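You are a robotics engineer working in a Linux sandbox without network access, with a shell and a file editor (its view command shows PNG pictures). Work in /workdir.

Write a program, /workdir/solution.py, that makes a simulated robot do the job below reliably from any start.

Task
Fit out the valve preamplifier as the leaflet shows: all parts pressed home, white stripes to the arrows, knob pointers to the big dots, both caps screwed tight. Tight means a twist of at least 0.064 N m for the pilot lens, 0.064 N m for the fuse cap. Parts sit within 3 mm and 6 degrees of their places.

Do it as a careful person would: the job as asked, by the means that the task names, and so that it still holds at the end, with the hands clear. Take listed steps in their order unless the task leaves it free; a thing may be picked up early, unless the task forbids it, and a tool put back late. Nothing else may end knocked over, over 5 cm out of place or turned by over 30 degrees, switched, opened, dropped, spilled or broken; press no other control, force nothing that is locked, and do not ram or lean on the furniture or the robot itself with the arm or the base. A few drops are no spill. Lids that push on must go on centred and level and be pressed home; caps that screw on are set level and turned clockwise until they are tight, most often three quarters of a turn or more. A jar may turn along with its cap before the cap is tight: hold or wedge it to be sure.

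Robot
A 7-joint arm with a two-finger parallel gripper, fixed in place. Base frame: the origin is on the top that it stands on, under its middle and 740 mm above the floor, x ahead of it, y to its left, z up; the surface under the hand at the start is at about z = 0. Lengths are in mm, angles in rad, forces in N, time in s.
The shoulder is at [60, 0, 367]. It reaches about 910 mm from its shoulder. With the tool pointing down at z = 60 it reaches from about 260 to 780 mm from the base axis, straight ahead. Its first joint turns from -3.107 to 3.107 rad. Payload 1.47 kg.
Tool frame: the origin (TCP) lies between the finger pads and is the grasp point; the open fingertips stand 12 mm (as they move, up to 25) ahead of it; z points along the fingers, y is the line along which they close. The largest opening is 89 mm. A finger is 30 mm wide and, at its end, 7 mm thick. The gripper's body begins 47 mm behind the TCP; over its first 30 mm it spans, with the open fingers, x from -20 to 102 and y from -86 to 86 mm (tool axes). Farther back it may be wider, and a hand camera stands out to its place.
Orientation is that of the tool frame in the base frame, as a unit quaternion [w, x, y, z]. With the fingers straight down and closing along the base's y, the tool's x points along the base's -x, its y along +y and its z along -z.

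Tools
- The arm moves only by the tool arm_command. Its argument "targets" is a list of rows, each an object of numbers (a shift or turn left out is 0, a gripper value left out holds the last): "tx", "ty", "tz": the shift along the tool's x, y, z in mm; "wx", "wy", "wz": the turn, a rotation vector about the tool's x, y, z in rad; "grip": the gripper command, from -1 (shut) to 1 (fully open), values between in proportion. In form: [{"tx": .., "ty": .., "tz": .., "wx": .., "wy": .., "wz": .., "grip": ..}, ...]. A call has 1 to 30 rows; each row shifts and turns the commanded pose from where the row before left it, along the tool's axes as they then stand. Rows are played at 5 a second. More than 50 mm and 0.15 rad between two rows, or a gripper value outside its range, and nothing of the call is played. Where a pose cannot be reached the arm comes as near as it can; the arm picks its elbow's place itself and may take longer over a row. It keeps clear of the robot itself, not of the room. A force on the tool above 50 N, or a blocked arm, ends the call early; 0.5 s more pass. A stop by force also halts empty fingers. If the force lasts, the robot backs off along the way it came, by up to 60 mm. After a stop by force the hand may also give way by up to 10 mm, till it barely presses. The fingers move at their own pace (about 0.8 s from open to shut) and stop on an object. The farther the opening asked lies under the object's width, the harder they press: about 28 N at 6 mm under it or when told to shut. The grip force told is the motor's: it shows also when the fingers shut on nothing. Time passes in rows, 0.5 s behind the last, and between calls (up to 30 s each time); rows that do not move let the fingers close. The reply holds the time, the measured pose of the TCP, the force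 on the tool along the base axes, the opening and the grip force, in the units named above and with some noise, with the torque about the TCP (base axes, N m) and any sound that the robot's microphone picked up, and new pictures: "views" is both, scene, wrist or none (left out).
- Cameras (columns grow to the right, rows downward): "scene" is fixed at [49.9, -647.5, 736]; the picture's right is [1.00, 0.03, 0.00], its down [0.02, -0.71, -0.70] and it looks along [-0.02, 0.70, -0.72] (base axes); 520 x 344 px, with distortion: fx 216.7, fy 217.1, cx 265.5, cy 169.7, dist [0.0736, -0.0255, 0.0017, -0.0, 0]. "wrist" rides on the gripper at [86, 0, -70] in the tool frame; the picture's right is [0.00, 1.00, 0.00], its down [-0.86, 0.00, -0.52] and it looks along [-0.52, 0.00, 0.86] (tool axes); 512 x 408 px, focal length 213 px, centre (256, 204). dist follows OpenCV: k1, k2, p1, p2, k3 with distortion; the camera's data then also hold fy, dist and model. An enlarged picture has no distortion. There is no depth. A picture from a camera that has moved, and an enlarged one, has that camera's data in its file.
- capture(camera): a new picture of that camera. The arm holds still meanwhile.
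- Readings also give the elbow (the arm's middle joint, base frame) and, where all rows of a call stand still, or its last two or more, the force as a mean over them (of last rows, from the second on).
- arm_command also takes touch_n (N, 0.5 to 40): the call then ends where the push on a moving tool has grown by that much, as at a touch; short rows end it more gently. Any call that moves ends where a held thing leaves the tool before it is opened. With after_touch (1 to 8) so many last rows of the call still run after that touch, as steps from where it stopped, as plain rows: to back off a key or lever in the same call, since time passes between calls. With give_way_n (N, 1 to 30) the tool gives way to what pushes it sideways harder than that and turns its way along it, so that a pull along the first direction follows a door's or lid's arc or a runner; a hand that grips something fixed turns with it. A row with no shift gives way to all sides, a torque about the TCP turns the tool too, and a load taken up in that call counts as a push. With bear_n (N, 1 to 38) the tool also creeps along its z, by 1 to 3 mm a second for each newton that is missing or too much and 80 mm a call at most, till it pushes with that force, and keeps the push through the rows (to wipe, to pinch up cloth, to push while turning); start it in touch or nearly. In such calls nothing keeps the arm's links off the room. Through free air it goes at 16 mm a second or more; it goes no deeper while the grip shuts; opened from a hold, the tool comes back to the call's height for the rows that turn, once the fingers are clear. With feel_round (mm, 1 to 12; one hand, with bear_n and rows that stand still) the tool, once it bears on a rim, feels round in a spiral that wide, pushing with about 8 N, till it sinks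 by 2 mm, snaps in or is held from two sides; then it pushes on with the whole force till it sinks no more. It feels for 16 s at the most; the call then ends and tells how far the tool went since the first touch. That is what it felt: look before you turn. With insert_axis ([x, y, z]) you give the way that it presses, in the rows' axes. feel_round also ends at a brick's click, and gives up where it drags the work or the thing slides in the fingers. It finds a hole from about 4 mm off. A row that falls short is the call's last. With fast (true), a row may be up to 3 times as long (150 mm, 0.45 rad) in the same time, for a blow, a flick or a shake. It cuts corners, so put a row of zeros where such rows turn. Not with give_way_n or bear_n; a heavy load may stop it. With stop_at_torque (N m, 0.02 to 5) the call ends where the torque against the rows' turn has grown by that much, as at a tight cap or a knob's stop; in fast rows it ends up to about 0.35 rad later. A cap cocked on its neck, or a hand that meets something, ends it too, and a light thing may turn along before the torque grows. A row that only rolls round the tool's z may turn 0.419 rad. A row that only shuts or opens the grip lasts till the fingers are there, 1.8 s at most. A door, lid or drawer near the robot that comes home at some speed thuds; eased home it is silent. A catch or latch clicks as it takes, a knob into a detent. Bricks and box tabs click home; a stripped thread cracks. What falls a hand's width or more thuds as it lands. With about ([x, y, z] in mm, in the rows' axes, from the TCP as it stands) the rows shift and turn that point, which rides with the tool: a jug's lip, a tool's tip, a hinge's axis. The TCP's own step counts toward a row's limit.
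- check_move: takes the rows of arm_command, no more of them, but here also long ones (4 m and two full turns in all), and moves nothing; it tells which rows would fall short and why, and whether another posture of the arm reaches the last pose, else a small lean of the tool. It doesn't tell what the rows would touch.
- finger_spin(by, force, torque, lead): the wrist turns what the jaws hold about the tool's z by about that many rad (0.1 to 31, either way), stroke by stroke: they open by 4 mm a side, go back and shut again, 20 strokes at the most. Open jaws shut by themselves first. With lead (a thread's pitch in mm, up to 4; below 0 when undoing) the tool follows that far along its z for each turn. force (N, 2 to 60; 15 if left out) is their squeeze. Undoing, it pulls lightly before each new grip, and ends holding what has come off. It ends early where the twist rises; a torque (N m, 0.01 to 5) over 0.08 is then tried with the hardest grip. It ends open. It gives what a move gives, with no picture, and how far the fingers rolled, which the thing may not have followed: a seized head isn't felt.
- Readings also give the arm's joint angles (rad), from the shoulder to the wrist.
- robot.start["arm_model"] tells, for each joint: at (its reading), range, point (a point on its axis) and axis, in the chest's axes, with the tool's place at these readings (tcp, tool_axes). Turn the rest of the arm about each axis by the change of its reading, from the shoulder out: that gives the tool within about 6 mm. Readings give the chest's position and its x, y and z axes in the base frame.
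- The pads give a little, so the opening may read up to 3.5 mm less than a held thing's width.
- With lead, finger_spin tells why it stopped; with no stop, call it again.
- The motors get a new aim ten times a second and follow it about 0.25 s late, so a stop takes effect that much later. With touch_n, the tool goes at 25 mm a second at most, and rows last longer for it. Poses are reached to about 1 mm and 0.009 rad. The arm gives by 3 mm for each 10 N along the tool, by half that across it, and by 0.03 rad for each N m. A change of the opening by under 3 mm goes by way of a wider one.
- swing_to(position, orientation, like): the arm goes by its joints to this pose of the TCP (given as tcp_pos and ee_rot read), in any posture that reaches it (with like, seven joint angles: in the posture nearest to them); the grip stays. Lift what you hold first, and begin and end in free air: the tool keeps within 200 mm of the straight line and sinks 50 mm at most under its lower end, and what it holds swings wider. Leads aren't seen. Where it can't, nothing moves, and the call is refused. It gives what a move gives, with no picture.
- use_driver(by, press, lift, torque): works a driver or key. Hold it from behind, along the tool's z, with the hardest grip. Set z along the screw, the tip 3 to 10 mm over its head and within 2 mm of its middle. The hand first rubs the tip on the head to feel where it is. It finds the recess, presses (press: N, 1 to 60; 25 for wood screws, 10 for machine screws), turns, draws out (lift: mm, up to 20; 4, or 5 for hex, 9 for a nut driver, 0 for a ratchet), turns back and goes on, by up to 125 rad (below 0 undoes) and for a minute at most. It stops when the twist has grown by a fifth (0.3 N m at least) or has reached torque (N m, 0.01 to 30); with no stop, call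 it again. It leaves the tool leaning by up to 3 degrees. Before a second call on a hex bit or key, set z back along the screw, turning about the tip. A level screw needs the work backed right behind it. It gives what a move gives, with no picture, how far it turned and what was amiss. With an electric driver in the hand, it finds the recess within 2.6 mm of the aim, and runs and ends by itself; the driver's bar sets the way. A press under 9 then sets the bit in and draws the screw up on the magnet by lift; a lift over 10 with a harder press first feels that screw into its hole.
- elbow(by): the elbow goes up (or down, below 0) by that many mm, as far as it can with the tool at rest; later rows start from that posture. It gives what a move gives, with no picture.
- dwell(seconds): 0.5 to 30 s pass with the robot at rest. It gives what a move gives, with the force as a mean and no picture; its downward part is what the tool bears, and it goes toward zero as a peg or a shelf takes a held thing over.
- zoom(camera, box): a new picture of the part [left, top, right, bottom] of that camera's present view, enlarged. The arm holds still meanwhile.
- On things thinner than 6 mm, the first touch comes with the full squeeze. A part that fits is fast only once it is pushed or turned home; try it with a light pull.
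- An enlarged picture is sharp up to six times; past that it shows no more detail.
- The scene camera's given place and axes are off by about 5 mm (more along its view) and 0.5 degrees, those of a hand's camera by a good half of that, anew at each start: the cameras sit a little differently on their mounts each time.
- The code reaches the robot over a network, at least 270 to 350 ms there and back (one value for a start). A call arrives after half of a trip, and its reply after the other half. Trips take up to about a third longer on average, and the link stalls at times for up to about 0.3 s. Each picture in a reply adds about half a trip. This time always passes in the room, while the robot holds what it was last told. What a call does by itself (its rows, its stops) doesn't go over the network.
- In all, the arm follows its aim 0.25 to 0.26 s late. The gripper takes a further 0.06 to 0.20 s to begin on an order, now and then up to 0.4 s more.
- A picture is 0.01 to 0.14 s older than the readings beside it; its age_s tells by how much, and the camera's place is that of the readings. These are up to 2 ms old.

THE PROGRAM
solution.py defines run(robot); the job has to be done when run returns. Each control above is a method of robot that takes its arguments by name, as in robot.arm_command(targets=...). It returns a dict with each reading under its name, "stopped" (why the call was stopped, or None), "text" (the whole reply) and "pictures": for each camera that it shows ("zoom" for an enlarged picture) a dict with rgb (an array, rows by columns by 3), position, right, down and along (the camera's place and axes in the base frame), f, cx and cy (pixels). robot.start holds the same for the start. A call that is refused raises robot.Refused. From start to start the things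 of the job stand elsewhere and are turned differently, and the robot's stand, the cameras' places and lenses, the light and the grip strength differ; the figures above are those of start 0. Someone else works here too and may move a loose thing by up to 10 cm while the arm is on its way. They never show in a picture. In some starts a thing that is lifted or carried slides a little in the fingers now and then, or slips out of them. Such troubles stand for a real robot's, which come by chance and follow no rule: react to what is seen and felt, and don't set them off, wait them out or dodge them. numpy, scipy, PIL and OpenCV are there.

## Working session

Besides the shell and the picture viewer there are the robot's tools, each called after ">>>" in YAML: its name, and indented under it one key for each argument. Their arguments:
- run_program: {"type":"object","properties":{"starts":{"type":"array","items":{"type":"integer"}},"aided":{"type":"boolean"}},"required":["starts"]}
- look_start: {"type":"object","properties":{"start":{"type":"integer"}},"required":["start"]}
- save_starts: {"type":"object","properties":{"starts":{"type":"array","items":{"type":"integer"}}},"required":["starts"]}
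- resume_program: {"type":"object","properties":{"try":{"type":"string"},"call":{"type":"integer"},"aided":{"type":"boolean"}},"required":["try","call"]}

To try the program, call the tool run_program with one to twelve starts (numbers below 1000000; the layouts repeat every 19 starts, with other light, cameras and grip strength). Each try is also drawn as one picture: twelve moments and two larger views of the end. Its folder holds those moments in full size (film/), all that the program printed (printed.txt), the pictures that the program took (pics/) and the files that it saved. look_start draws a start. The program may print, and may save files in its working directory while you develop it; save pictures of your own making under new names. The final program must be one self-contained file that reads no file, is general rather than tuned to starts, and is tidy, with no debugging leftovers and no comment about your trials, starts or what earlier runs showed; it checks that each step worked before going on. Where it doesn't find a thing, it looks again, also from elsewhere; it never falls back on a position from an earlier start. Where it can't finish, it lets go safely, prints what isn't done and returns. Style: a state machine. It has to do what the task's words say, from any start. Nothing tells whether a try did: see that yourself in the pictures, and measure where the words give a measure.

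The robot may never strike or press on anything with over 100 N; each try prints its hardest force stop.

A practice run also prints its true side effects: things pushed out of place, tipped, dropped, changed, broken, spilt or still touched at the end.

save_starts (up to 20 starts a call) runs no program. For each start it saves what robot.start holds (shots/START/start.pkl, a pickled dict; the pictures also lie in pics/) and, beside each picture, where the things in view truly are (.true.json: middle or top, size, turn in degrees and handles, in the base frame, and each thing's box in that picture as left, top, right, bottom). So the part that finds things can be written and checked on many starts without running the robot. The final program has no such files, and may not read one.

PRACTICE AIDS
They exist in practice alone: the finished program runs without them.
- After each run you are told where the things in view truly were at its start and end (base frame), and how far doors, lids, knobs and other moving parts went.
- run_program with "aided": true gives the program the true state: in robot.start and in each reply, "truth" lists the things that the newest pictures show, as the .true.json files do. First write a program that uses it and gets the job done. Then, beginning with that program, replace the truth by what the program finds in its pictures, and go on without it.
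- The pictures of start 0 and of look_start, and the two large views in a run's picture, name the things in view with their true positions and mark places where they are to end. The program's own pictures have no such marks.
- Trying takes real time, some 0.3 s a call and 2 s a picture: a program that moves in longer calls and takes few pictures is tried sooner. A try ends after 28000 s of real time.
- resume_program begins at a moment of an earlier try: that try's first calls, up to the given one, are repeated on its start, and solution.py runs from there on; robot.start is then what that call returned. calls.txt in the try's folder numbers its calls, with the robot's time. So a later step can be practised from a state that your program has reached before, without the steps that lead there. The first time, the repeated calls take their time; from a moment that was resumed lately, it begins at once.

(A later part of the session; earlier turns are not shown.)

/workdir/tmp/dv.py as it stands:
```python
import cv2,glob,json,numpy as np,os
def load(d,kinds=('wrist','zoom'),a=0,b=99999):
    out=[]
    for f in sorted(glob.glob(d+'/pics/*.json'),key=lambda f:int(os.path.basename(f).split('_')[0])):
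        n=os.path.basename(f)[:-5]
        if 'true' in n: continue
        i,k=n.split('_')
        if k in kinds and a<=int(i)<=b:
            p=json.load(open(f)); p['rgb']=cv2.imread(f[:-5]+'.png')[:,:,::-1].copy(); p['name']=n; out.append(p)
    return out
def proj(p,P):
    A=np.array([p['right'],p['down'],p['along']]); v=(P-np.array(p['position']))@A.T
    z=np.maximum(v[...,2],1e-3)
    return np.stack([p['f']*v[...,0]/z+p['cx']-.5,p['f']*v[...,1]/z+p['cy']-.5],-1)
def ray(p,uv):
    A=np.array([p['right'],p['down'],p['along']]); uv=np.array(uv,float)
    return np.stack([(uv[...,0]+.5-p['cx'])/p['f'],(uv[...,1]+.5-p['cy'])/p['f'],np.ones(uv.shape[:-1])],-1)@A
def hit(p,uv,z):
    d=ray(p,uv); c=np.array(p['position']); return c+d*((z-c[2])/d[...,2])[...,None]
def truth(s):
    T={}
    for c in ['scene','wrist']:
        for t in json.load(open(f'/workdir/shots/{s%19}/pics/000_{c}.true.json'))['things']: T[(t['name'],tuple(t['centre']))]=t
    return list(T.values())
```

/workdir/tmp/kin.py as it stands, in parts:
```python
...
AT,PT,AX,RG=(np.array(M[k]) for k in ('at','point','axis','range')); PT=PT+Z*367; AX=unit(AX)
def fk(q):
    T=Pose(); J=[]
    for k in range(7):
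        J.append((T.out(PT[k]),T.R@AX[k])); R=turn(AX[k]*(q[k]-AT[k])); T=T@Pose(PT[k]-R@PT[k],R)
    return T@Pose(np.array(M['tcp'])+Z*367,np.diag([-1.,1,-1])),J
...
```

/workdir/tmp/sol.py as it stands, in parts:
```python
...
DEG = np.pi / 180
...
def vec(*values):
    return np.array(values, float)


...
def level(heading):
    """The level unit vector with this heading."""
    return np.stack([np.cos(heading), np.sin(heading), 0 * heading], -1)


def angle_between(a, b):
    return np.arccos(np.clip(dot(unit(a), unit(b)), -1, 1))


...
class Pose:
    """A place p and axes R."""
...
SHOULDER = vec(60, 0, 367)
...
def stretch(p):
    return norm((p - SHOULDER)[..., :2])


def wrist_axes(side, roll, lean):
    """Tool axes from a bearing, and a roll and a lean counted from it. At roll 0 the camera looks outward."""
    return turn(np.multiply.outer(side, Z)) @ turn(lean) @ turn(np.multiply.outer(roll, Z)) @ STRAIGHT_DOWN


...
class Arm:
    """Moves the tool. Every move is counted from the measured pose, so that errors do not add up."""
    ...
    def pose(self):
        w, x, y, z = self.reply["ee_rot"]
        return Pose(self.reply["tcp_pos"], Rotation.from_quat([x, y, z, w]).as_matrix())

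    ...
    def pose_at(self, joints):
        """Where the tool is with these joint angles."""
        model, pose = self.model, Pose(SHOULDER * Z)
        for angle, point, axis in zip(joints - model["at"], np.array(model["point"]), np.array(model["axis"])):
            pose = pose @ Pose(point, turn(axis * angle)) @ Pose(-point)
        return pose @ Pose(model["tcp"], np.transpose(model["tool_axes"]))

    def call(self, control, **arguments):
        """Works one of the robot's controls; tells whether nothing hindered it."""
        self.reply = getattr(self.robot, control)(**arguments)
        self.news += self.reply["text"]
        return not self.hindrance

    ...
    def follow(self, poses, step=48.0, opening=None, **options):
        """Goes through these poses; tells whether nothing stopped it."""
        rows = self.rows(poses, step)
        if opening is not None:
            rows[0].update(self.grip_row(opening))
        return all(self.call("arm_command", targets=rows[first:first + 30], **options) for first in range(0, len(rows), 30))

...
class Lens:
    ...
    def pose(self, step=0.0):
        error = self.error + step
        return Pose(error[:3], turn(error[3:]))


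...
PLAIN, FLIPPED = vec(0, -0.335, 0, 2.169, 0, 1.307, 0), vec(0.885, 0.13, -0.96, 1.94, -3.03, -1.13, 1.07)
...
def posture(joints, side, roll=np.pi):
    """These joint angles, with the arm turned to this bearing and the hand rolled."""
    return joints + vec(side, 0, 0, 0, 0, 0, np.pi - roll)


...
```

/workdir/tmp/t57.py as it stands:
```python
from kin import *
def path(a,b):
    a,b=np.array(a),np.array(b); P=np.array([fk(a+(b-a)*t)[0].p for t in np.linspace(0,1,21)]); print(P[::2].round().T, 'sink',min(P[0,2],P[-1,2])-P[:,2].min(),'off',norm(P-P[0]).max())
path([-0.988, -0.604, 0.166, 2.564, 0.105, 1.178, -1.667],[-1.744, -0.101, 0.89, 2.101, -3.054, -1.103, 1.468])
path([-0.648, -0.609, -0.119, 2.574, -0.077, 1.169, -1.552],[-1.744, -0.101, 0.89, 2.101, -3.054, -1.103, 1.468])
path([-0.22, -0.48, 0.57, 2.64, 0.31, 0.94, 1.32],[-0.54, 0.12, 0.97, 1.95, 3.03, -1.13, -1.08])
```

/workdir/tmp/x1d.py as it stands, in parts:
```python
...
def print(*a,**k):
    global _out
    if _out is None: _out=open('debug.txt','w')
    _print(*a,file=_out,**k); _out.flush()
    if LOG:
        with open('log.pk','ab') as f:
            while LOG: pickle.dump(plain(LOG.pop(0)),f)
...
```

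```bash
cd /workdir; export OMP_NUM_THREADS=1 OPENBLAS_NUM_THREADS=1; python3 tmp/t57.py; sed -n 126,130p runs/025_start66/texts.txt | cut -c1-250; cat > tmp/t58.py <<'E'
from kin import *
print(RG)
def path(a,b):
    a,b=np.array(a),np.array(b); T=[fk(a+(b-a)*t)[0] for t in np.linspace(0,1,11)]; P=np.array([t.p for t in T]); print(P.round().T); print(np.array([t.R[:,2] for t in T]).round(2).T)
path([-0.482, -0.244, -0.328, 2.278, -1.028, 0.377, -0.923],[-0.27,-0.06,-0.64,2.11,-2.02,-0.377,0.07])
E
python3 tmp/t58.py; cat runs/023_start31/calls.txt | grep swing
```

```text
[[ 271.  275.  305.  357.  418.  468.  492.  480.  432.  358.  271.]
 [-214. -300. -360. -387. -381. -349. -303. -256. -221. -207. -213.]
 [ 331.  364.  411.  452.  472.  465.  433.  390.  349.  326.  330.]] sink 5.6507801597496154 off 273.8143085041793
[[ 271.  285.  320.  371.  428.  473.  492.  477.  428.  355.  271.]
 [-212. -299. -354. -375. -364. -332. -289. -248. -219. -207. -213.]
 [ 330.  369.  421.  464.  483.  472.  437.  391.  349.  327.  330.]] sink 4.99412827474265 off 274.4929305917414
[[363. 427. 488. 540. 576. 590. 581. 549. 499. 439. 378.]
 [114. 165. 188. 182. 153. 111.  72.  47.  47.  73. 117.]
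 [258. 289. 331. 371. 399. 407. 395. 368. 340. 323. 330.]] sink 0.0 off 271.8270556557191
126 zoom None None None None None | 3.46 times; it has an f, cx and cy of its own
127 arm_command 203.2 [12.0, -424.5, 62.7] [-0.7, -0.2, -0.8] 22.3 [-1.504, 0.44, -0.15, 2.393, 0.209, 0.314, -0.358] | joints allow a turn about the tool's z of: [4.014, -3.665]
128 arm_command 209.3 [301.9, -242.8, 331.0] [-0.5, -0.4, -0.4] 22.3 [-0.766, -0.429, -0.016, 2.443, -0.014, 1.134, -1.937] | joints allow a turn about the tool's z of: [6.109, -1.222]
129 swing_to 211.6 [424.9, -409.6, 448.0] [0.0, -0.1, 0.1] 22.3 [-0.482, -0.244, -0.328, 2.278, -1.028, 0.377, -0.923] | 
131 arm_command 213.5 [424.6, -409.6, 487.6] [-0.4, 0.2, -0.1] 22.3 [-0.435, -0.286, -0.339, 2.217, -0.902, 0.466, -1.058] | joints allow a turn about the tool's z of: [5.585, -2.094]
[[-3.05  3.05]
 [-2.02  2.06]
 [-3.05  3.05]
 [-0.05  3.16]
 [-3.05  3.05]
 [-1.66  3.11]
 [-3.05  3.05]]
[[ 424.  439.  453.  466.  477.  487.  494.  499.  501.  499.  494.]
 [-410. -410. -408. -403. -395. -386. -374. -362. -349. -336. -323.]
 [ 448.  456.  462.  466.  467.  465.  460.  452.  443.  431.  417.]]
[[ 0.32  0.38  0.44  0.5   0.55  0.6   0.65  0.69  0.71  0.73  0.74]
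 [-0.72 -0.73 -0.72 -0.71 -0.68 -0.64 -0.6  -0.55 -0.49 -0.43 -0.37]
 [-0.62 -0.57 -0.53 -0.5  -0.48 -0.47 -0.47 -0.48 -0.5  -0.53 -0.57]]
3 8.2 s swing_to
14 27.2 s swing_to
27 56.7 s swing_to
40 82.5 s swing_to
51 100.6 s swing_to
```

```bash
cd /workdir; cat tmp/mk.sh tmp/build.sh; cat > tmp/e11.py <<'E'

import pickle
def run(robot):
    robot.start.setdefault('arm_model',pickle.load(open('/workdir/shots/0/start.pkl','rb'))['arm_model'])
    arm=Arm(robot)
    def say(tag):
        t=arm.reply['text']; extra=[l for l in t.split('\n') if not l.startswith(('t:','tcp_pos','ee_rot','ft_force','moment','width','grip_force','joint angles','elbow','chest','mean force'))]
        print(tag,round(arm.reply['t']),arm.pose.p.round(),'r%.0f'%stretch(arm.pose.p),'tilt %.1f'%(angle_between(arm.pose.R[:,2],-Z)/DEG),np.round(arm.reply['joint angles'],2).tolist(),arm.width,' '.join(extra)[:160])
    def at(r,side,z,roll): return Pose(SHOULDER*vec(1,1,0)+r*level(side)+z*Z,wrist_axes(side,roll,0*Z))
    def swing(tag,rest,like):
        x,y,z,w=Rotation.from_matrix(rest.R).as_quat()
        try: arm.call('swing_to',position=rest.p.tolist(),orientation=[w,x,y,z],**({'like':list(like)} if like is not None else {})); say(tag); return True
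        except robot.Refused as e: print(tag,'refused',e); return False
    side=-0.79; say('start'); q0=arm.joints; goal=posture(FLIPPED,side)
    def rows_to(q,tag,n=24):
        a=arm.joints
        for k in range(3):
            arm.follow([arm.pose_at(a+(q-a)*t) for t in np.linspace(k/3,(k+1)/3,n//3+1)[1:]]); say(tag); print('    want',(a+(q-a)*(k+1)/3).round(2))
    if swing('A',at(340,side,330,5.08),[side,0,0,2.2,-2.8,-1.0,1.2]): swing('back',arm.pose_at(q0),q0)
    if swing('B',arm.pose_at(goal),goal): swing('back',arm.pose_at(q0),q0)
    for z,r in ((420,400),(260,340),(450,450)):
        arm.follow([at(r,side,z,5.08)])
        if swing('C%d'%z,at(r,side,z,5.08),[side,0,0,2.2,-2.8,-1.0,1.2]): swing('back',arm.pose_at(q0),q0)
    swing('home',arm.pose_at(q0),q0)
    rows_to(goal,'rows')
    rows_to(q0,'rows back')
    swing('home',arm.pose_at(q0),q0)
    for k,q in enumerate(([side,-0.3,0,2.2,-1.0,1.0,-1.0],[side,-0.2,0,2.2,-2.0,.6,0],[side,-0.1,0,2.2,-2.8,0.1,0.6],[side,0,0,2.2,-2.9,-1.0,1.2])):
        swing('D%d'%k,arm.pose_at(np.array(q)),q)
E
sh tmp/mk.sh tmp/e11.py
```

```text
cd /workdir; sh tmp/build.sh; cat tmp/sol.py $1 > solution.py
cd /workdir; cat src/*.py > tmp/sol.py
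```

>>> resume_program:
  try: "025_start66"
  call: 128

```text
start 66: the program ran to its end; ended at 236 s after 20 calls; force stops 0; side effects: amp fuse cap is still touched; picture: runs/026_start66/film.png
truly, at the start (base frame, mm): preamplifier chassis middle [335.0, -208.0, 56.0], turned 180.0 degrees; short glass valve middle [693.0, -393.0, 39.0], turned 62.0 degrees; short glass valve middle [635.0, -360.0, 39.0], turned -106.0 degrees; short glass valve middle [450.0, -379.0, 39.0], turned -121.0 degrees; tall glass valve middle [737.0, -292.0, 19.0], turned -4.0 degrees; tall glass valve middle [580.0, -395.0, 19.0], turned 0.0 degrees; rectifier glass valve middle [377.0, -371.0, 47.0], turned 154.0 degrees; input transformer middle [590.0, -12.0, 35.0], turned -50.0 degrees; output transformer middle [484.0, -34.0, 35.0], turned -91.0 degrees; valve shield middle [211.0, -39.0, 43.0], turned -79.0 degrees; valve shield middle [197.0, -376.0, 43.0], turned 32.0 degrees; valve shield middle [44.0, -317.0, 43.0], turned 83.0 degrees; pointer knob middle [-76.0, -489.0, 10.0], turned 153.0 degrees; pointer knob middle [338.0, -61.0, 10.0], turned -159.0 degrees; pointer knob middle [64.0, -258.0, 10.0], turned 101.0 degrees; pointer knob middle [135.0, -189.0, 10.0], turned -82.0 degrees
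truly, at the end (base frame, mm): preamplifier chassis middle [335.0, -208.0, 56.0], turned 180.0 degrees; short glass valve middle [693.0, -393.0, 39.0], turned 62.0 degrees; short glass valve middle [635.0, -360.0, 39.0], turned -106.0 degrees; short glass valve middle [450.0, -379.0, 39.0], turned -121.0 degrees; tall glass valve middle [737.0, -292.0, 19.0], turned -4.0 degrees; tall glass valve middle [580.0, -395.0, 19.0], turned 0.0 degrees; rectifier glass valve middle [377.0, -371.0, 47.0], turned 154.0 degrees; output transformer middle [484.0, -34.0, 35.0], turned -91.0 degrees; valve shield middle [211.0, -39.0, 43.0], turned -79.0 degrees; valve shield middle [197.0, -376.0, 43.0], turned 32.0 degrees; valve shield middle [44.0, -317.0, 43.0], turned 83.0 degrees; pointer knob middle [-76.0, -489.0, 10.0], turned 153.0 degrees; pointer knob middle [338.0, -61.0, 10.0], turned -159.0 degrees; pointer knob middle [64.0, -258.0, 10.0], turned 101.0 degrees; pointer knob middle [135.0, -189.0, 10.0], turned -82.0 degrees; pilot lens middle [39.0, -549.0, 16.0], turned -164.0 degrees
start 201 [ 302. -243.  331.] r343 tilt 0.1 [-0.78, -0.43, -0.01, 2.45, -0.0, 1.13, -1.94] 22.0 joints allow a turn about the tool's z of: [6.109, -1.222]
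A refused it found no way there; nothing moved
B refused it found no way there; nothing moved
C420 refused it found no way there; nothing moved
C260 refused it found no way there; nothing moved
C450 refused it found no way there; nothing moved
home 210 [ 302. -244.  331.] r344 tilt 0.1 [-0.78, -0.43, -0.01, 2.44, -0.0, 1.13, -1.94] 22.0 
rows 213 [ 424. -410.  449.] r549 tilt 51.7 [-1.13, -0.25, 0.27, 2.31, -0.75, 0.26, -1.12] 22.0 joints allow a turn about the tool's z of: [5.585, -2.094]
    want [-0.49 -0.24 -0.33  2.28 -1.01  0.38 -0.94]
rows 216 [ 518. -292.  418.] r543 tilt 55.4 [-1.0, -0.04, 0.13, 2.12, -1.92, -0.41, -0.01] 22.0 joints allow a turn about the tool's z of: [2.967, -2.967]
    want [-0.2  -0.06 -0.64  2.11 -2.02 -0.38  0.07]
rows 219 [ 299. -243.  330.] r341 tilt 0.3 [-0.0, 0.11, -0.85, 1.94, -3.05, -1.13, 1.09] 22.0 joints allow a turn about the tool's z of: [2.967, -4.014]
    want [ 0.09  0.13 -0.96  1.94 -3.03 -1.13  1.07]
rows back 222 [ 517. -288.  420.] r540 tilt 55.4 [-0.04, -0.07, -0.78, 2.09, -2.11, -0.36, 0.15] 22.0 joints allow a turn about the tool's z of: [2.967, -4.014]
    want [-0.26 -0.07 -0.57  2.11 -2.04 -0.38  0.08]
rows back 225 [ 424. -408.  453.] r547 tilt 52.5 [-0.84, -0.25, 0.0, 2.3, -0.9, 0.31, -1.01] 22.0 joints allow a turn about the tool's z of: [5.585, -2.094]
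    want [-0.52 -0.25 -0.29  2.28 -1.02  0.38 -0.93]
rows back 228 [ 302. -244.  331.] r344 tilt 0.3 [-0.55, -0.44, -0.21, 2.45, -0.1, 1.13, -1.86] 22.0 joints allow a turn about the tool's z of: [6.109, -2.094]
    want [-0.78 -0.43 -0.01  2.45 -0.    1.13 -1.94]
home 229 [ 302. -244.  332.] r344 tilt 0.3 [-0.77, -0.44, -0.01, 2.45, -0.01, 1.13, -1.94] 22.0 
D0 231 [ 292. -434.  476.] r492 tilt 53.0 [-0.81, -0.3, 0.02, 2.2, -1.0, 1.0, -1.0] 22.0 
D1 234 [ 415. -458.  519.] r580 tilt 82.2 [-0.78, -0.2, -0.01, 2.2, -1.99, 0.6, -0.01] 22.0 
D2 236 [ 461. -381.  389.] r553 tilt 64.9 [-0.62, -0.1, -0.18, 2.2, -2.77, 0.1, 0.56] 22.0 
D3 refused it found no way there; nothing moved
```

```bash
cd /workdir; grep -c "no free way" runs/024_*/debug.txt; grep -h -B3 -A1 "no free way" runs/024_*/debug.txt | cut -c1-210 | head -70; for d in runs/024_*; do echo $d $(grep -c "^==" $d/debug.txt) $(tail -1 $d/debug.txt | cut -c1-200); done
```

```text
runs/024_start66/debug.txt:1
runs/024_start68/debug.txt:2
runs/024_start69/debug.txt:1
runs/024_start70/debug.txt:0
runs/024_start71/debug.txt:0
runs/024_start72/debug.txt:4
runs/024_start73/debug.txt:1
runs/024_start74/debug.txt:0
runs/024_start78/debug.txt:0
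runs/024_start82/debug.txt:1
 identify lens [  40. -548.   16.] 0.52: [('lens', '0.53', '0.68'), ('lens', '0.52', '0.67'), ('fuse cap', '0.20', '0.51')]
 study lens [  39.8 -549.1   16.1] [-0. -0.  1.] mark 1.00 views 2 
 plan 1.5 [ -25. -484.    0.] slant 15 gap 7.0 w 24.8
pick: there is no free way for the hand
 recover [ -83. -462.  126.] [-0.7 -0.3  0.2] 88.7 None [-1.752, 0.48, -0.25, 2.035, 0.585, 0.873, -0.803] None
--
== output transformer t 1049
 identify output transformer [268. 637.  42.] 0.03: [('black knob', '0.12', '0.04')]
== output transformer t 1057
search: there is no free way for the hand
 recover [362. 582. 141.] [0.8 0.1 0.3] 89.0 None [0.927, 0.939, 0.094, 1.192, 0.286, 1.122, 0.066] None
--
== output transformer t 1188
 identify output transformer [225. 839.  20.] 0.08: [('fuse', '0.19', '0.36')]
== output transformer t 1200
search: there is no free way for the hand
 recover [147. 752. 120.] [0.5 0.1 0.9] 89.0 None [1.67, 1.059, -0.197, 1.22, -0.757, 0.559, 0.358] None
--
== right pre valve t 614
 identify pre valve [337. 411.  45.] 0.05: []
== right pre valve t 624
search: there is no free way for the hand
 recover [467. 442. 136.] [0.1 0.3 1.3] 88.8 None [0.738, 0.962, 0.079, 1.119, 0.049, 1.388, -1.143] None
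--
 identify power valve [  90. -565.   18.] 0.35: [('power valve', '0.37', '0.70'), ('power valve', '0.36', '0.70'), ('shield', '0.26', '0.35'), ('fuse', '0.21', '0.50')]
 study power valve [  90.5 -564.1   18.8] [ 0.9  -0.44  0.01] mark 0.82 views 2 TRUE[ 0.5  0.1 -0.8] tilt 90/89
 plan 3.2 [-150. -501.   18.] slant 90 gap 7.0 w 36.8
pick: there is no free way for the hand
 recover [ -58. -537.   86.] [-0.2  0.  -0.1] 89.0 None [-2.03, 0.621, 0.103, 2.035, 1.33, 0.579, -2.094] None
--
 identify power valve [  91. -564.   19.] 0.37: [('power valve', '0.37', '0.70'), ('power valve', '0.37', '0.70'), ('shield', '0.27', '0.33'), ('fuse', '0.22', '0.36')]
 study power valve [  90.6 -564.2   18.4] [ 0.9  -0.44  0.01] mark 0.82 views 2 TRUE[ 0.4  0.2 -0.4] tilt 90/89
 plan 3.2 [-150. -501.   18.] slant 90 gap 7.0 w 36.8
pick: there is no free way for the hand
 recover [ -58. -537.   86.] [ 0.9  0.1 -0.8] 89.0 None [-2.747, 0.873, 0.845, 2.138, 0.424, 0.178, -1.545] None
--
 identify power valve [  91. -564.   18.] 0.37: [('power valve', '0.36', '0.68'), ('power valve', '0.36', '0.68'), ('shield', '0.26', '0.36'), ('fuse', '0.22', '0.44')]
 study power valve [  90.5 -564.4   18.6] [ 0.9  -0.44  0.01] mark 0.81 views 2 TRUE[ 0.5  0.4 -0.6] tilt 90/90
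 plan 3.2 [-150. -501.   18.] slant 90 gap 7.0 w 36.8
pick: there is no free way for the hand
 recover [ -57. -537.   88.] [0.4 0.2 0. ] 89.0 None [-2.751, 0.871, 0.848, 2.142, 0.396, 0.176, -1.52] None
--
 identify power valve [  90. -564.   19.] 0.36: [('power valve', '0.38', '0.68'), ('power valve', '0.38', '0.68'), ('shield', '0.28', '0.35'), ('fuse', '0.21', '0.39')]
 study power valve [  90.4 -564.4   18.7] [ 0.9  -0.44  0.01] mark 0.80 views 2 TRUE[ 0.6  0.4 -0.7] tilt 90/90
 plan 3.2 [-150. -501.   18.] slant 90 gap 7.0 w 36.8
pick: there is no free way for the hand
 recover [ -56. -537.   86.] [ 0.5 -0.1 -0.4] 89.0 None [-2.279, 0.658, 0.382, 2.051, 1.187, 0.45, -2.051] None
--
 plan 4.3 [ 221. -324.   18.] slant 105 gap 3.5 w 32
 still there: share 0.69 moved [-0.1 -0.6 -0.5] mark 3.3 0.77
 take miss [ 0.4 -0.1 -0.6] width 31.5 force [ 0.6 -0.5  0. ] 27.7
carry: there is no free way for the hand
 recover [722. 142.  66.] [-0.3  0.3 -0.8] 31.5 None [-0.04, 1.042, 0.25, 1.293, 0.15, 0.764, -0.96] TRUE[ 0.1  0.7 -1. ] tilt 90/89
--
== right power valve t 1022
 identify power valve [525. 469. 159.] 0.11: [('fuse', '0.17', '0.40'), ('fuse', '0.12', '0.24'), ('fuse', '0.12', '0.22')]
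== right power valve t 1032
search: there is no free way for the hand
 recover [406. 520. 268.] [ 0.3 -1.4  0.3] 89.0 None [1.484, 0.75, -0.588, 1.276, 0.049, 1.288, 0.208] None
runs/024_start66 33
runs/024_start68 23 Not done: output transformer, gain knob, bass knob, treble knob, level knob, bulb, fuse, pilot lens, fuse cap
runs/024_start69 35
runs/024_start70 22 All parts are fitted.
runs/024_start71 22 All parts are fitted.
runs/024_start72 26
runs/024_start73 27 All parts are fitted.
runs/024_start74 29
runs/024_start78 31 All parts are fitted.
runs/024_start82 23 Not done: right power valve, left pre valve, middle pre valve, right pre valve, left shield, middle shield, right shield, input transformer, output transformer, gain knob, bass knob, treble knob, leve
```

```bash
cd /workdir; cat src/15_solids.py; sed -n 1,200p tmp/ds.py
```

```text
# -------------------------------------------------------------------- solids

class Box:
    def __init__(self, low, high, pose=Pose()):
        self.half = np.abs(np.subtract(high, low)) / 2
        self.pose = pose @ Pose(np.add(low, high) / 2)
        self.bound = norm(self.half)

    def distance(self, points):
        over = np.abs(self.pose.into(points)) - self.half
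        return norm(np.maximum(over, 0)) + np.minimum(over.max(-1), 0)

    def entry(self, eye, rays):
        """How many times its length each ray from the eye goes before it enters; infinite where it misses."""
        start, ways = local_rays(self.pose, eye, rays)
        return first_inside([((-half - at) / way, (half - at) / way) for half, at, way in zip(self.half, start, ways)])

    def skin(self, spacing):
        """Points all over its faces."""
        lines = [np.linspace(-h, h, int(np.ceil(2 * h / spacing)) + 1) for h in self.half]
        grid = np.stack(np.meshgrid(*lines), -1).reshape(-1, 3)
        return self.pose.out(grid[np.any(np.abs(grid) > self.half - 1e-6, -1)])


class Cylinder:
    def __init__(self, radius, low, high, pose=Pose()):
        self.radius, self.half = radius, (high - low) / 2
        self.pose = pose @ Pose(Z * (low + high) / 2)
        self.bound = np.hypot(radius, self.half)

    def distance(self, points):
        local = self.pose.into(points)
        out, up = np.hypot(local[..., 0], local[..., 1]) - self.radius, np.abs(local[..., 2]) - self.half
        return np.hypot(np.maximum(out, 0), np.maximum(up, 0)) + np.minimum(np.maximum(out, up), 0)

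    def entry(self, eye, rays):
        (x, y, z), (dx, dy, dz) = local_rays(self.pose, eye, rays)
        flat = dx * dx + dy * dy
        nearest = -(x * dx + y * dy) / flat
        half = np.sqrt(np.maximum(nearest ** 2 - (x * x + y * y - (self.radius - 0.3) ** 2) / flat, 0))
        return first_inside([(nearest - half, nearest + half), ((-self.half - z) / dz, (self.half - z) / dz)])

    def skin(self, spacing):
        around = level(np.linspace(0, 2 * np.pi, int(2 * np.pi * self.radius / spacing) + 4, endpoint=False))
        heights = np.linspace(-self.half, self.half, int(2 * self.half / spacing) + 2)
        return self.pose.out((self.radius * around + heights[:, None, None] * Z).reshape(-1, 3))


def local_rays(pose, eye, rays):
    return np.moveaxis(pose.into(eye), -1, 0), np.moveaxis(rays @ pose.R, -1, 0) + 1e-9


def first_inside(spans):
    first = np.max([np.minimum(*span) for span in spans], 0)
    return np.where((first > 0) & (first < np.min([np.maximum(*span) for span in spans], 0)), first, np.inf)


def first_entry(eye, rays, solids):
    return np.min([solid.entry(eye, rays) for solid in solids] + [np.full(rays.shape[:-1], np.inf)], 0)


def hidden(points, eye, solids):
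    return first_entry(eye, points - eye, solids) < 0.996


def fingertip(opening):
    """How far the fingertips stand ahead of the TCP."""
    return np.sqrt(55 ** 2 - (opening / 2 - 9) ** 2) - 29.9


def finger_solids(opening):
    tip, gap = fingertip(opening), opening / 2
    pieces = [(16, 0, 7, 0, 39), (8, 7, 14, 8, 45), (14, 0, 18, 39, 56), (12, 0, 32, 52, 70), (7, 15, 48, 61, 92)]
    return [Box((-wide, side * (gap + inner), tip - back), (wide, side * (gap + outer), tip - front))
            for wide, inner, outer, front, back in pieces for side in (-1, 1)]


PALM = Box((-26, -50, -80), (26, 50, -44))
CAMERA_BODY = Box((-15, -15, -15), (15, 15, 15), Pose((90, 0, -78), LENS_AXES))
HAND_BODY = [PALM, CAMERA_BODY, Box((-36, -53, -150), (36, 53, -80)), Box((-59, -20, -120), (-33, 20, -75)),
             Box((34, -8, -126), (80, 8, -84)), Cylinder(58, -300, -150)]


@lru_cache(None)
def hand_points(*openings):
    """Points all over the hand, with the fingers at each of these openings."""
    fingers = [solid.skin(8 if k < 4 else 15) for opening in openings for k, solid in enumerate(finger_solids(opening))]
    return np.concatenate(fingers + [solid.skin(15 if solid.bound < 70 else 26) for solid in HAND_BODY])


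def arm_room(p, R, solids):
    """How far the wrist, and the forearm that joins it from one side, surely stay from these solids and the bench."""
    wrist, forearm, offset, _ = links(p, R)
    aside = np.cross(R[..., 2], offset)
    spine = np.stack([wrist - back * forearm + out * aside for back, out in ((0, 0), (0, 60), (70, 50), (140, 25), (210, 0))])
    room = spine[..., 2].copy()
    for solid in solids:
        near = norm(spine - solid.pose.p) < solid.bound + 90
        room[near] = np.minimum(room[near], solid.distance(spine[near]))
    return np.where(needs_flip(p, R), np.inf, room.min(0) - 55)


class Relief:
    """How high things stand on a square of the bench, with several margins round them and up to headroom above."""

    def __init__(self, solids, middle, half, cell, margins, headroom=np.inf):
        self.corner, self.cell, self.margins = np.float32([middle[0] - half, middle[1] - half]), cell, margins
        self.count, self.tall = int(2 * half / cell), [solid for solid in solids if solid.pose.p[2] + solid.bound > 75]
        heights = np.zeros((self.count, self.count), np.float32)
        for skin in sorted((solid.skin(999 if isinstance(solid, Box) else 8) for solid in solids), key=lambda skin: skin[:, 2].max()):
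            corners = np.round(16 * ((skin[:, :2] - self.corner) / cell - 0.5)).astype(np.int32)
            cv2.fillConvexPoly(heights, cv2.convexHull(corners), float(skin[:, 2].max()), shift=4)
        discs = [cv2.getStructuringElement(cv2.MORPH_ELLIPSE, (2 * int(margin / cell) + 1,) * 2) for margin in margins]
        self.layers = [(cv2.dilate(heights, disc) + min(margin, headroom)).ravel() for disc, margin in zip(discs, margins)]

    def cells(self, x, y):
        column, row = (np.clip((along - corner) / self.cell, 0, self.count - 1).astype(np.int32) for along, corner in zip((x, y), self.corner))
        return row * self.count + column

    def height(self, points):
        return self.layers[0][self.cells(points[..., 0], points[..., 1])]

    def clearance(self, points, p, R):
        """For each pose, the widest margin that the arm and all these points of the tool keep; 0 where they keep none."""
        found = np.zeros(len(p))
        for some in np.array_split(np.arange(len(p)), len(p) // 200 + 1):
            x, y, z = (np.float32(R[some]) @ np.float32(points.T) + np.float32(p[some, :, None])).transpose(1, 0, 2)
            cells = self.cells(x, y)
            for layer, margin in zip(self.layers, self.margins):
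                found[some[np.all(z > layer[cells], 1)]] = margin
        free = found > 0
        found[free] = np.minimum(found[free], np.r_[0, self.margins][np.searchsorted(self.margins, arm_room(p[free], R[free], self.tall))])
        return found
import sys; sys.path.insert(0,'/workdir/tmp')
from dv import load, truth
from sol import *
import pickle,glob,time,os
np.set_printoptions(precision=2,suppress=True,legacy='1.25',linewidth=200)
def rundir(s): return glob.glob(f'/workdir/runs/01[34]_start{s}')[0]
def survey(s,cal=True):
    L=Lens(); f=f'/workdir/tmp/cal{s}.pk'
    if cal and os.path.exists(f): d=pickle.load(open(f,'rb')); L.error=d['error']; L.bench_tint=d.get('table_tint',d.get('bench_tint'))
    return [Picture(p,L,88.8) for p in load(rundir(s),('zoom',))]
def things(s):
    T={}
    for t in truth(s)+pickle.load(open(rundir(s)+'/truth.pk','rb')): T[(t['name'],tuple(np.round(np.array(t['centre'])/1)))]=t
    out=[]
    for t in T.values():
        if not any(o['name']==t['name'] and norm(np.subtract(o['centre'],t['centre']))<8 for o in out): out.append(t)
    return out
def chassis_true(s):
    t=[t for t in things(s) if 'chassis' in t['name']][0]; return upright([*t['centre'][:2],0],t['yaw']*DEG)
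def gam(i,g=.6): return np.ascontiguousarray((255*(i[:,:,::-1]/255.)**g).astype(np.uint8))
NAMES={'tall glass valve':['power valve'],'rectifier glass valve':['rectifier'],'short glass valve':['pre valve'],'valve shield':['shield'],'input transformer':['input transformer'],'output transformer':['output transformer'],'pointer knob':['black knob','red knob'],'pilot bulb':['bulb'],'cartridge fuse':['fuse'],'pilot lens':['lens'],'fuse cap':['fuse cap']}
def crop(part,P,k=0,size=110,scr=(),draw=True):
    m=part.middle; V=[p for p in P if p.inside(p.project(m),15) and not hidden(m,p.camera.p,scr)]
    if not V: return np.zeros((size,size,3),np.uint8)
    V.sort(key=lambda p:-p.scale(m)); p=V[min(k,len(V)-1)]; u=p.project(m); h=p.scale(m)*max(part.shape.height*.65,25); z=size/2/h
    M=np.array([[z,0,size/2-z*u[0]],[0,z,size/2-z*u[1]]]); im=gam(cv2.warpAffine(p.rgb,M,(size,size),flags=cv2.INTER_CUBIC))
    if draw:
        e=p.project(part.pose.out(part.shape.edges(part.pose.into(p.camera.p),3)[0]))@M[:,:2].T+M[:,2]
        for q in e.round().astype(int):
            if 0<=q[0]<size and 0<=q[1]<size: im[q[1],q[0]]=(0,255,255)
    return im
def label(im,t):
    cv2.putText(im,t,(1,10),0,.36,(0,0,0),3); cv2.putText(im,t,(1,10),0,.36,(255,255,255),1); return im
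def sheet(ims,cols,f='/workdir/tmp/a.png'):
    ims=list(ims)
    while len(ims)%cols: ims.append(ims[0]*0)
    cv2.imwrite(f,np.vstack([np.hstack(ims[i:i+cols]) for i in range(0,len(ims),cols)]))
def unplain(o,L=None):
    if isinstance(o,dict):
        if o.get('cls')=='Lens' and L is not None: return L
        d={k:unplain(v,L) for k,v in o.items() if k!='cls'}
        if 'cls' not in o: return d
        x=globals()[o['cls']].__new__(globals()[o['cls']]); x.__dict__.update(d); return x
    if isinstance(o,list): return [unplain(v,L) for v in o]
    return o
def logof(d):
    o=pickle.load(open(d+'/log.pk','rb')); g=unplain(o,unplain(o['lens'])); w=Workplace(); q=g['place']
    blk=lambda m,p:Fixture(m,lambda at:[Box((-m[:,0].max(),-m[:,1].max(),0),m[:,:3].max(0),at)],p)
    w.chassis=Fixture(CHASSIS_MARKS,chassis_solids,q['chassis']); w.rack=blk(RACK_MARKS,q['rack']); w.stand=blk(STAND_MARKS,q['stand']); w.leaflet=q['leaflet']; w.guesses=q['guesses']; w.bare=q['bare']; w.bench=q['bench']; w.chart=Chart(q['chassis'].p,720,4.0)
    return g,w
def plain(o):
    if isinstance(o,dict): return {k:plain(v) for k,v in o.items()}
    if isinstance(o,(list,tuple)): return [plain(v) for v in o]
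    if isinstance(o,(Pose,Part,Picture,Lens)): return dict(plain(o.__dict__),cls=type(o).__name__)
    return o
def place_of(q):
    w=Workplace()
    blk=lambda m,p:Fixture(m,lambda at:[Box((-m[:,0].max(),-m[:,1].max(),0),m[:,:3].max(0),at)],p)
    w.chassis=Fixture(CHASSIS_MARKS,chassis_solids,q['chassis']); w.rack=blk(RACK_MARKS,q['rack']); w.stand=blk(STAND_MARKS,q['stand']); w.leaflet=q['leaflet']; w.guesses=q['guesses']; w.bare=q['bare']; w.bench=q['bench']; w.chart=Chart(q['chassis'].p,720,4.0)
    return w
def cached(s): return place_of(unplain(pickle.load(open(f'/workdir/tmp/world{s}.pk','rb'))))
def stream(d):
    with open(d+'/log.pk','rb') as f:
        while True:
            try: yield unplain(pickle.load(f))
            except EOFError: return
def overlay(pic,part,size=200,pose=None):
    im=gam(pic.rgb); pose=pose or part.pose
    e=pic.project(pose.out(part.shape.edges(pose.into(pic.camera.p),2)[0]))
    k=size/im.shape[0]; im=cv2.resize(im,None,fx=k,fy=k,interpolation=cv2.INTER_AREA)
    for q in ((e+.5)*k-.5).round().astype(int):
        if 0<=q[0]<im.shape[1] and 0<=q[1]<im.shape[0]: im[q[1],q[0]]=(0,255,255)
    return im
```

```bash
cd /workdir; cat tmp/dv.py | head -40; cat src/20_vision.py; sed -n 118,135p src/35_finding.py
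```

```text
import cv2,glob,json,numpy as np,os
def load(d,kinds=('wrist','zoom'),a=0,b=99999):
    out=[]
    for f in sorted(glob.glob(d+'/pics/*.json'),key=lambda f:int(os.path.basename(f).split('_')[0])):
        n=os.path.basename(f)[:-5]
        if 'true' in n: continue
        i,k=n.split('_')
        if k in kinds and a<=int(i)<=b:
            p=json.load(open(f)); p['rgb']=cv2.imread(f[:-5]+'.png')[:,:,::-1].copy(); p['name']=n; out.append(p)
    return out
def proj(p,P):
    A=np.array([p['right'],p['down'],p['along']]); v=(P-np.array(p['position']))@A.T
    z=np.maximum(v[...,2],1e-3)
    return np.stack([p['f']*v[...,0]/z+p['cx']-.5,p['f']*v[...,1]/z+p['cy']-.5],-1)
def ray(p,uv):
    A=np.array([p['right'],p['down'],p['along']]); uv=np.array(uv,float)
    return np.stack([(uv[...,0]+.5-p['cx'])/p['f'],(uv[...,1]+.5-p['cy'])/p['f'],np.ones(uv.shape[:-1])],-1)@A
def hit(p,uv,z):
    d=ray(p,uv); c=np.array(p['position']); return c+d*((z-c[2])/d[...,2])[...,None]
def truth(s):
    T={}
    for c in ['scene','wrist']:
        for t in json.load(open(f'/workdir/shots/{s%19}/pics/000_{c}.true.json'))['things']: T[(t['name'],tuple(t['centre']))]=t
    return list(T.values())


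# ------------------------------------------------------------------ pictures

# Each paint's tint and its spread: red and blue against green, and brightness, all as logarithms.
PAINTS = {
    "black": ((0.08, -0.04, -1.3), (0.14, 0.15, 0.75)), "smoke": ((0.09, 0.08, -0.2), (0.08, 0.09, 0.7)),
    "gloss": ((0.12, 0.06, -0.1), (0.11, 0.12, 1.0)), "steel": ((0.02, 0.16, 0.7), (0.12, 0.12, 0.6)),
    "red": ((1.15, -0.15, -0.7), (0.45, 0.22, 1.0)), "pink": ((0.6, 0.06, 0.2), (0.55, 0.16, 0.8)),
    "brown": ((0.47, -0.29, -0.65), (0.16, 0.17, 0.6)), "brass": ((0.16, -0.68, -0.9), (0.12, 0.27, 0.7)),
    "green": ((-0.52, -0.33, -0.3), (0.24, 0.2, 1.0)), "blue": ((-0.27, 0.55, -0.2), (0.22, 0.2, 1.0)),
    "cream": ((0.04, 0.04, 0.6), (0.13, 0.16, 0.5)), "mirror": ((0.05, -0.08, -0.4), (0.2, 0.2, 0.9)),
    "ebony": ((0.14, -0.06, -1.0), (0.18, 0.2, 0.9)), "wood": ((0.25, -0.3, 0.6), (0.2, 0.22, 0.6)),
    "glass": ((0.2, -0.15, -0.1), (0.3, 0.3, 1.0)),
}
MIRRORS = ("mirror", "glass")


class Lens:
    """How the wrist camera really sits on its mount, and the tint that it gives the bench."""

    def __init__(self):
        self.error = np.zeros(6)
        self.bench_tint = vec(-0.05, -0.25)

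    def pose(self, step=0.0):
        error = self.error + step
        return Pose(error[:3], turn(error[3:]))


def pick(image, pixels):
    """The image's values at these pixel places."""
    flat = np.clip(pixels.reshape(-1, 2), -9, 30000).astype(np.float32)
    count = len(flat)
    flat = np.concatenate([flat, np.zeros((1024 - count % 1024, 2), np.float32)]).reshape(-1, 1024, 2)
    values = cv2.remap(image, flat, None, cv2.INTER_LINEAR, borderMode=cv2.BORDER_REPLICATE)
    return values.reshape((-1,) + image.shape[2:])[:count].reshape(pixels.shape[:-1] + image.shape[2:])


def blurred(image, sigma):
    return cv2.GaussianBlur(image, (0, 0), sigma)


class Picture:
    """One picture of the wrist camera."""

    def __init__(self, data, lens, opening):
        self.rgb = np.ascontiguousarray(data["rgb"])
        self.lens = lens
        axes = np.column_stack([data["right"], data["down"], data["along"]])
        self.told = Pose(data["position"], Rotation.from_matrix(axes).as_matrix())
        self.f = float(data["f"])
        self.middle = vec(data["cx"], data["cy"]) - 0.5
        self.size = vec(*self.rgb.shape[1::-1])
        self.opening = opening

    def reduced(self, point, scale):
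        """A copy with at most so many pixels to the mm at this point."""
        share, copied = min(scale / self.scale(point), 1.0), copy(self)
        copied.rgb = cv2.resize(self.rgb, None, fx=share, fy=share, interpolation=cv2.INTER_AREA)
        copied.f, copied.middle, copied.size = self.f * share, (self.middle + 0.5) * share - 0.5, vec(*copied.rgb.shape[1::-1])
        return copied

    @property
    def camera(self):
        return self.told @ self.lens.pose()

    @property
    def matrix(self):
        """Takes a way from the camera to its pixel, in homogeneous form."""
        return np.array([[self.f, 0, self.middle[0]], [0, self.f, self.middle[1]], [0, 0, 1]]) @ self.camera.R.T

    def flatten(self, local):
        return self.f * local[..., :2] / np.maximum(local[..., 2:], 1e-3) + self.middle

    def project(self, points):
        return self.flatten(self.camera.into(points))

    def normals(self, points, tangents):
        """Where these edge points show, and the edges' normals in the picture."""
        pixels = self.project(points)
        along = unit(self.project(points + 0.05 * tangents) - pixels)
        return pixels, along[..., ::-1] * vec(1, -1)

    def scale(self, points):
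        """Pixels to the mm at these points."""
        return self.f / np.maximum(self.camera.into(points)[..., 2], 1.0)

    def inside(self, pixels, margin=1.0):
        return np.all((pixels >= margin) & (pixels <= self.size - 1 - margin), -1)

    def free(self):
        """1 where the hand leaves the view free, 0 where it does not and along the border."""
        mask = np.zeros(self.rgb.shape[:2], np.float32)
        mask[2:-2, 2:-2] = 1
        camera = Pose(LENS_PLACE, LENS_AXES) @ self.lens.pose()
        for solid in finger_solids(self.opening) + [PALM]:
            corners = camera.into(solid.skin(999))
            corners = np.clip(self.flatten(corners[corners[:, 2] > 5]), -9999, 9999)
            cv2.fillConvexPoly(mask, cv2.convexHull(np.round(corners).astype(np.int32)), 0)
        return mask

    def tones(self, blur=0.8):
        """The picture on a scale on which a step counts alike in light and in shade."""
        return blurred(np.log(self.rgb.astype(np.float32) + 12), blur)

    def edges(self, spread):
        """Sharp edges as vectors of twice their normal's angle, spread over so many pixels."""
        tones = self.tones()
        tones -= blurred(tones, 4)
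        dx, dy = (cv2.Sobel(tones, cv2.CV_32F, *order, scale=1 / 8) for order in ((1, 0), (0, 1)))
        thin = cv2.Canny((1000 * dx).astype(np.int16), (1000 * dy).astype(np.int16), 8, 14, L2gradient=True) > 0
        xx, xy, yy = (cv2.transform(product, np.ones((1, 3))) for product in (dx * dx, dx * dy, dy * dy))
        weight = thin * self.free() / (xx + yy + 0.04 ** 2)
        field = blurred(cv2.merge([(xx - yy) * weight, 2 * xy * weight]), spread) * np.float32(2.5 * spread)
        return field / np.maximum(np.hypot(field[..., :1], field[..., 1:]), 1)

    def tints(self):
        """Red and blue against green, counted from the bench's tint, and brightness against the surroundings."""
        red, green, blue = cv2.split(blurred(np.log(self.rgb.astype(np.float32) + 4), 0.7))
        light = (red + green + blue) / 3
        around = cv2.medianBlur(cv2.resize(40 * light, (64, 51), interpolation=cv2.INTER_AREA).astype(np.uint8), 21)
        around = cv2.resize(around.astype(np.float32) / 40, light.shape[::-1])
        bench_red, bench_blue = self.lens.bench_tint.astype(np.float32)
        return cv2.merge([red - green - bench_red, blue - green - bench_blue, light - around])


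def likeness(tints, paint):
    tint, width = np.float32(PAINTS[paint])
    return np.exp(-0.5 * cv2.transform(((tints - tint) / width) ** 2, np.ones((1, 3))))


def strangeness(tints):
    """Near 1 where a tint is not that of the bench, lit or in shade."""
    red, blue, light = cv2.split(tints)
    off = (red / np.where(red < 0, 0.12, 0.06)) ** 2 + (blue / 0.07) ** 2 + (np.maximum(np.abs(light) - 0.8, 0) / 0.3) ** 2
    return (1 - np.exp(-0.5 * off)).astype(np.float32)


def nearest_edges(tones, pixels, normals, reach):
    """How far along its normal each pixel place is from a strong edge, and that edge's strength."""
    steps = np.arange(-np.ceil(reach) - 1, np.ceil(reach) + 1.01, 0.5)
    along = normals[:, ::-1] * vec(-1, 1)
    line = pixels[:, None] + steps[None, :, None] * normals[:, None]
    profile = sum(pick(tones, line + k * along[:, None]) for k in (-1.5, 0, 1.5)) / 3
    slope = norm(profile[:, 2:] - profile[:, :-2])
    steps = steps[1:-1]
    before, here, after = slope[:, :-2], slope[:, 1:-1], slope[:, 2:]
    peaks = np.where((here >= before) & (here > after), here, 0)
    best = np.argmax(np.sqrt(np.minimum(peaks, 0.25)) * np.exp(-0.5 * (1.5 * steps[1:-1] / reach) ** 2), 1)
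    rows = np.arange(len(pixels))
    a, b, c = before[rows, best], here[rows, best], after[rows, best]
    offsets = steps[1:-1][best] + 0.25 * np.clip((a - c) / np.minimum(a - 2 * b + c, -1e-6), -1, 1)
    return offsets, peaks[rows, best]


def fit(edges_of, pose, pictures, slack, reaches, screens=(), mount_too=False):
    """Lays a model's edges on those in the pictures.

    edges_of(eye) gives points and tangents in the model's frame; slack tells how far each of the six
    parts of the pose may be off; reaches, how many mm to search in each round. It gives the pose and
    the share of the edges that met one in a picture. With mount_too, the camera's mount is fitted too.
    """
    start, lens = pose, pictures[0].lens
    slack = np.r_[slack, (8, 8, 8, 0.01, 0.01, 0.01) if mount_too else np.zeros(6)] + 1e-7
    views = [(picture, picture.tones(), picture.free()) for picture in pictures]
    share = 0.0
    for reach in reaches:
        slopes, misses, weights, widths = [], [], [], []
        for picture, tones, free in views:
            camera = picture.camera
            points, tangents = edges_of(pose.into(camera.p))
            points, tangents = pose.out(points), tangents @ pose.R.T
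            pixels, normals = picture.normals(points, tangents)
            seen = (pick(free, pixels) > 0.99) & ~hidden(points, camera.p, screens)
            if seen.sum() < 6:
                continue
            points, pixels, normals = points[seen], pixels[seen], normals[seen]
            scale = np.median(picture.scale(points))
            width = max(reach * scale, 2.0)
            offsets, strengths = nearest_edges(tones, pixels, normals, width)
            local = camera.into(points)
            pull = np.c_[normals, -np.sum(normals * local[:, :2], 1) / local[:, 2]] * picture.f / local[:, 2:]
            push = pull @ camera.R.T
            slopes.append(np.c_[push, np.cross(points - pose.p, push), -pull, -np.cross(local, pull)])
            misses.append(offsets)
            weights.append(strengths ** 2 / (strengths ** 2 + 0.05 ** 2) / (0.5 + (0.3 * scale) ** 2))
            widths.append(np.c_[np.full(len(offsets), width), strengths])
        if not slopes:
            return pose, 0.0
        slopes, misses, weights, widths = map(np.concatenate, (slopes, misses, weights, widths))
        drift = np.r_[pose.p - start.p, rotvec_of(pose.R @ start.R.T), lens.error if mount_too else np.zeros(6)]
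        step = np.zeros(12)
        for _ in range(5):
            trust = 0.1 * weights / (1 + (3 * (misses - slopes @ step) / widths[:, 0]) ** 2) ** 2
            step = np.linalg.solve(slopes.T @ (trust[:, None] * slopes) + np.diag(slack ** -2.0),
                                   slopes.T @ (trust * misses) - drift / slack ** 2)
        pose = pose.nudged(step[:6])
        lens.error = lens.error + step[6:] * mount_too
        share = np.mean((np.abs(misses - slopes @ step) < widths[:, 0] / 2) & (widths[:, 1] > 0.04))
    return pose, share

def polish(part, clues, steps):
    """Moves a guess uphill. One that does not stand may also lean and rise."""
    shape, middle, axis = part.shape, part.middle, part.axis
    sways = [0.0] if abs(axis[2]) > 0.999 else [-1.0, 0, 1]
    moves = np.array(list(product([-1.0, 0, 1], [-1.0, 0, 1], sways, sways, sways)))
    for step in steps:
        axes = unit(axis + moves[:, 3:] @ axes_from(axis, Z)[:, :2].T * 2 * step / shape.height)
        middles = middle + step * moves[:, :3]
        scores = merits(shape, middles - axes * shape.height / 2, axes, clues, 72)
        middle, axis = middles[scores.argmax()], axes[scores.argmax()]
    return Part(part.kind, Pose(middle - axis * shape.height / 2, axes_from(axis, X)), scores.max())


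def best_guesses(kind, lots, clues, count):
    """The best of many lots of feet and axes, each at a place of its own."""
    shape, hopeful = SHAPES[kind], []
    for feet, axes in lots:
```

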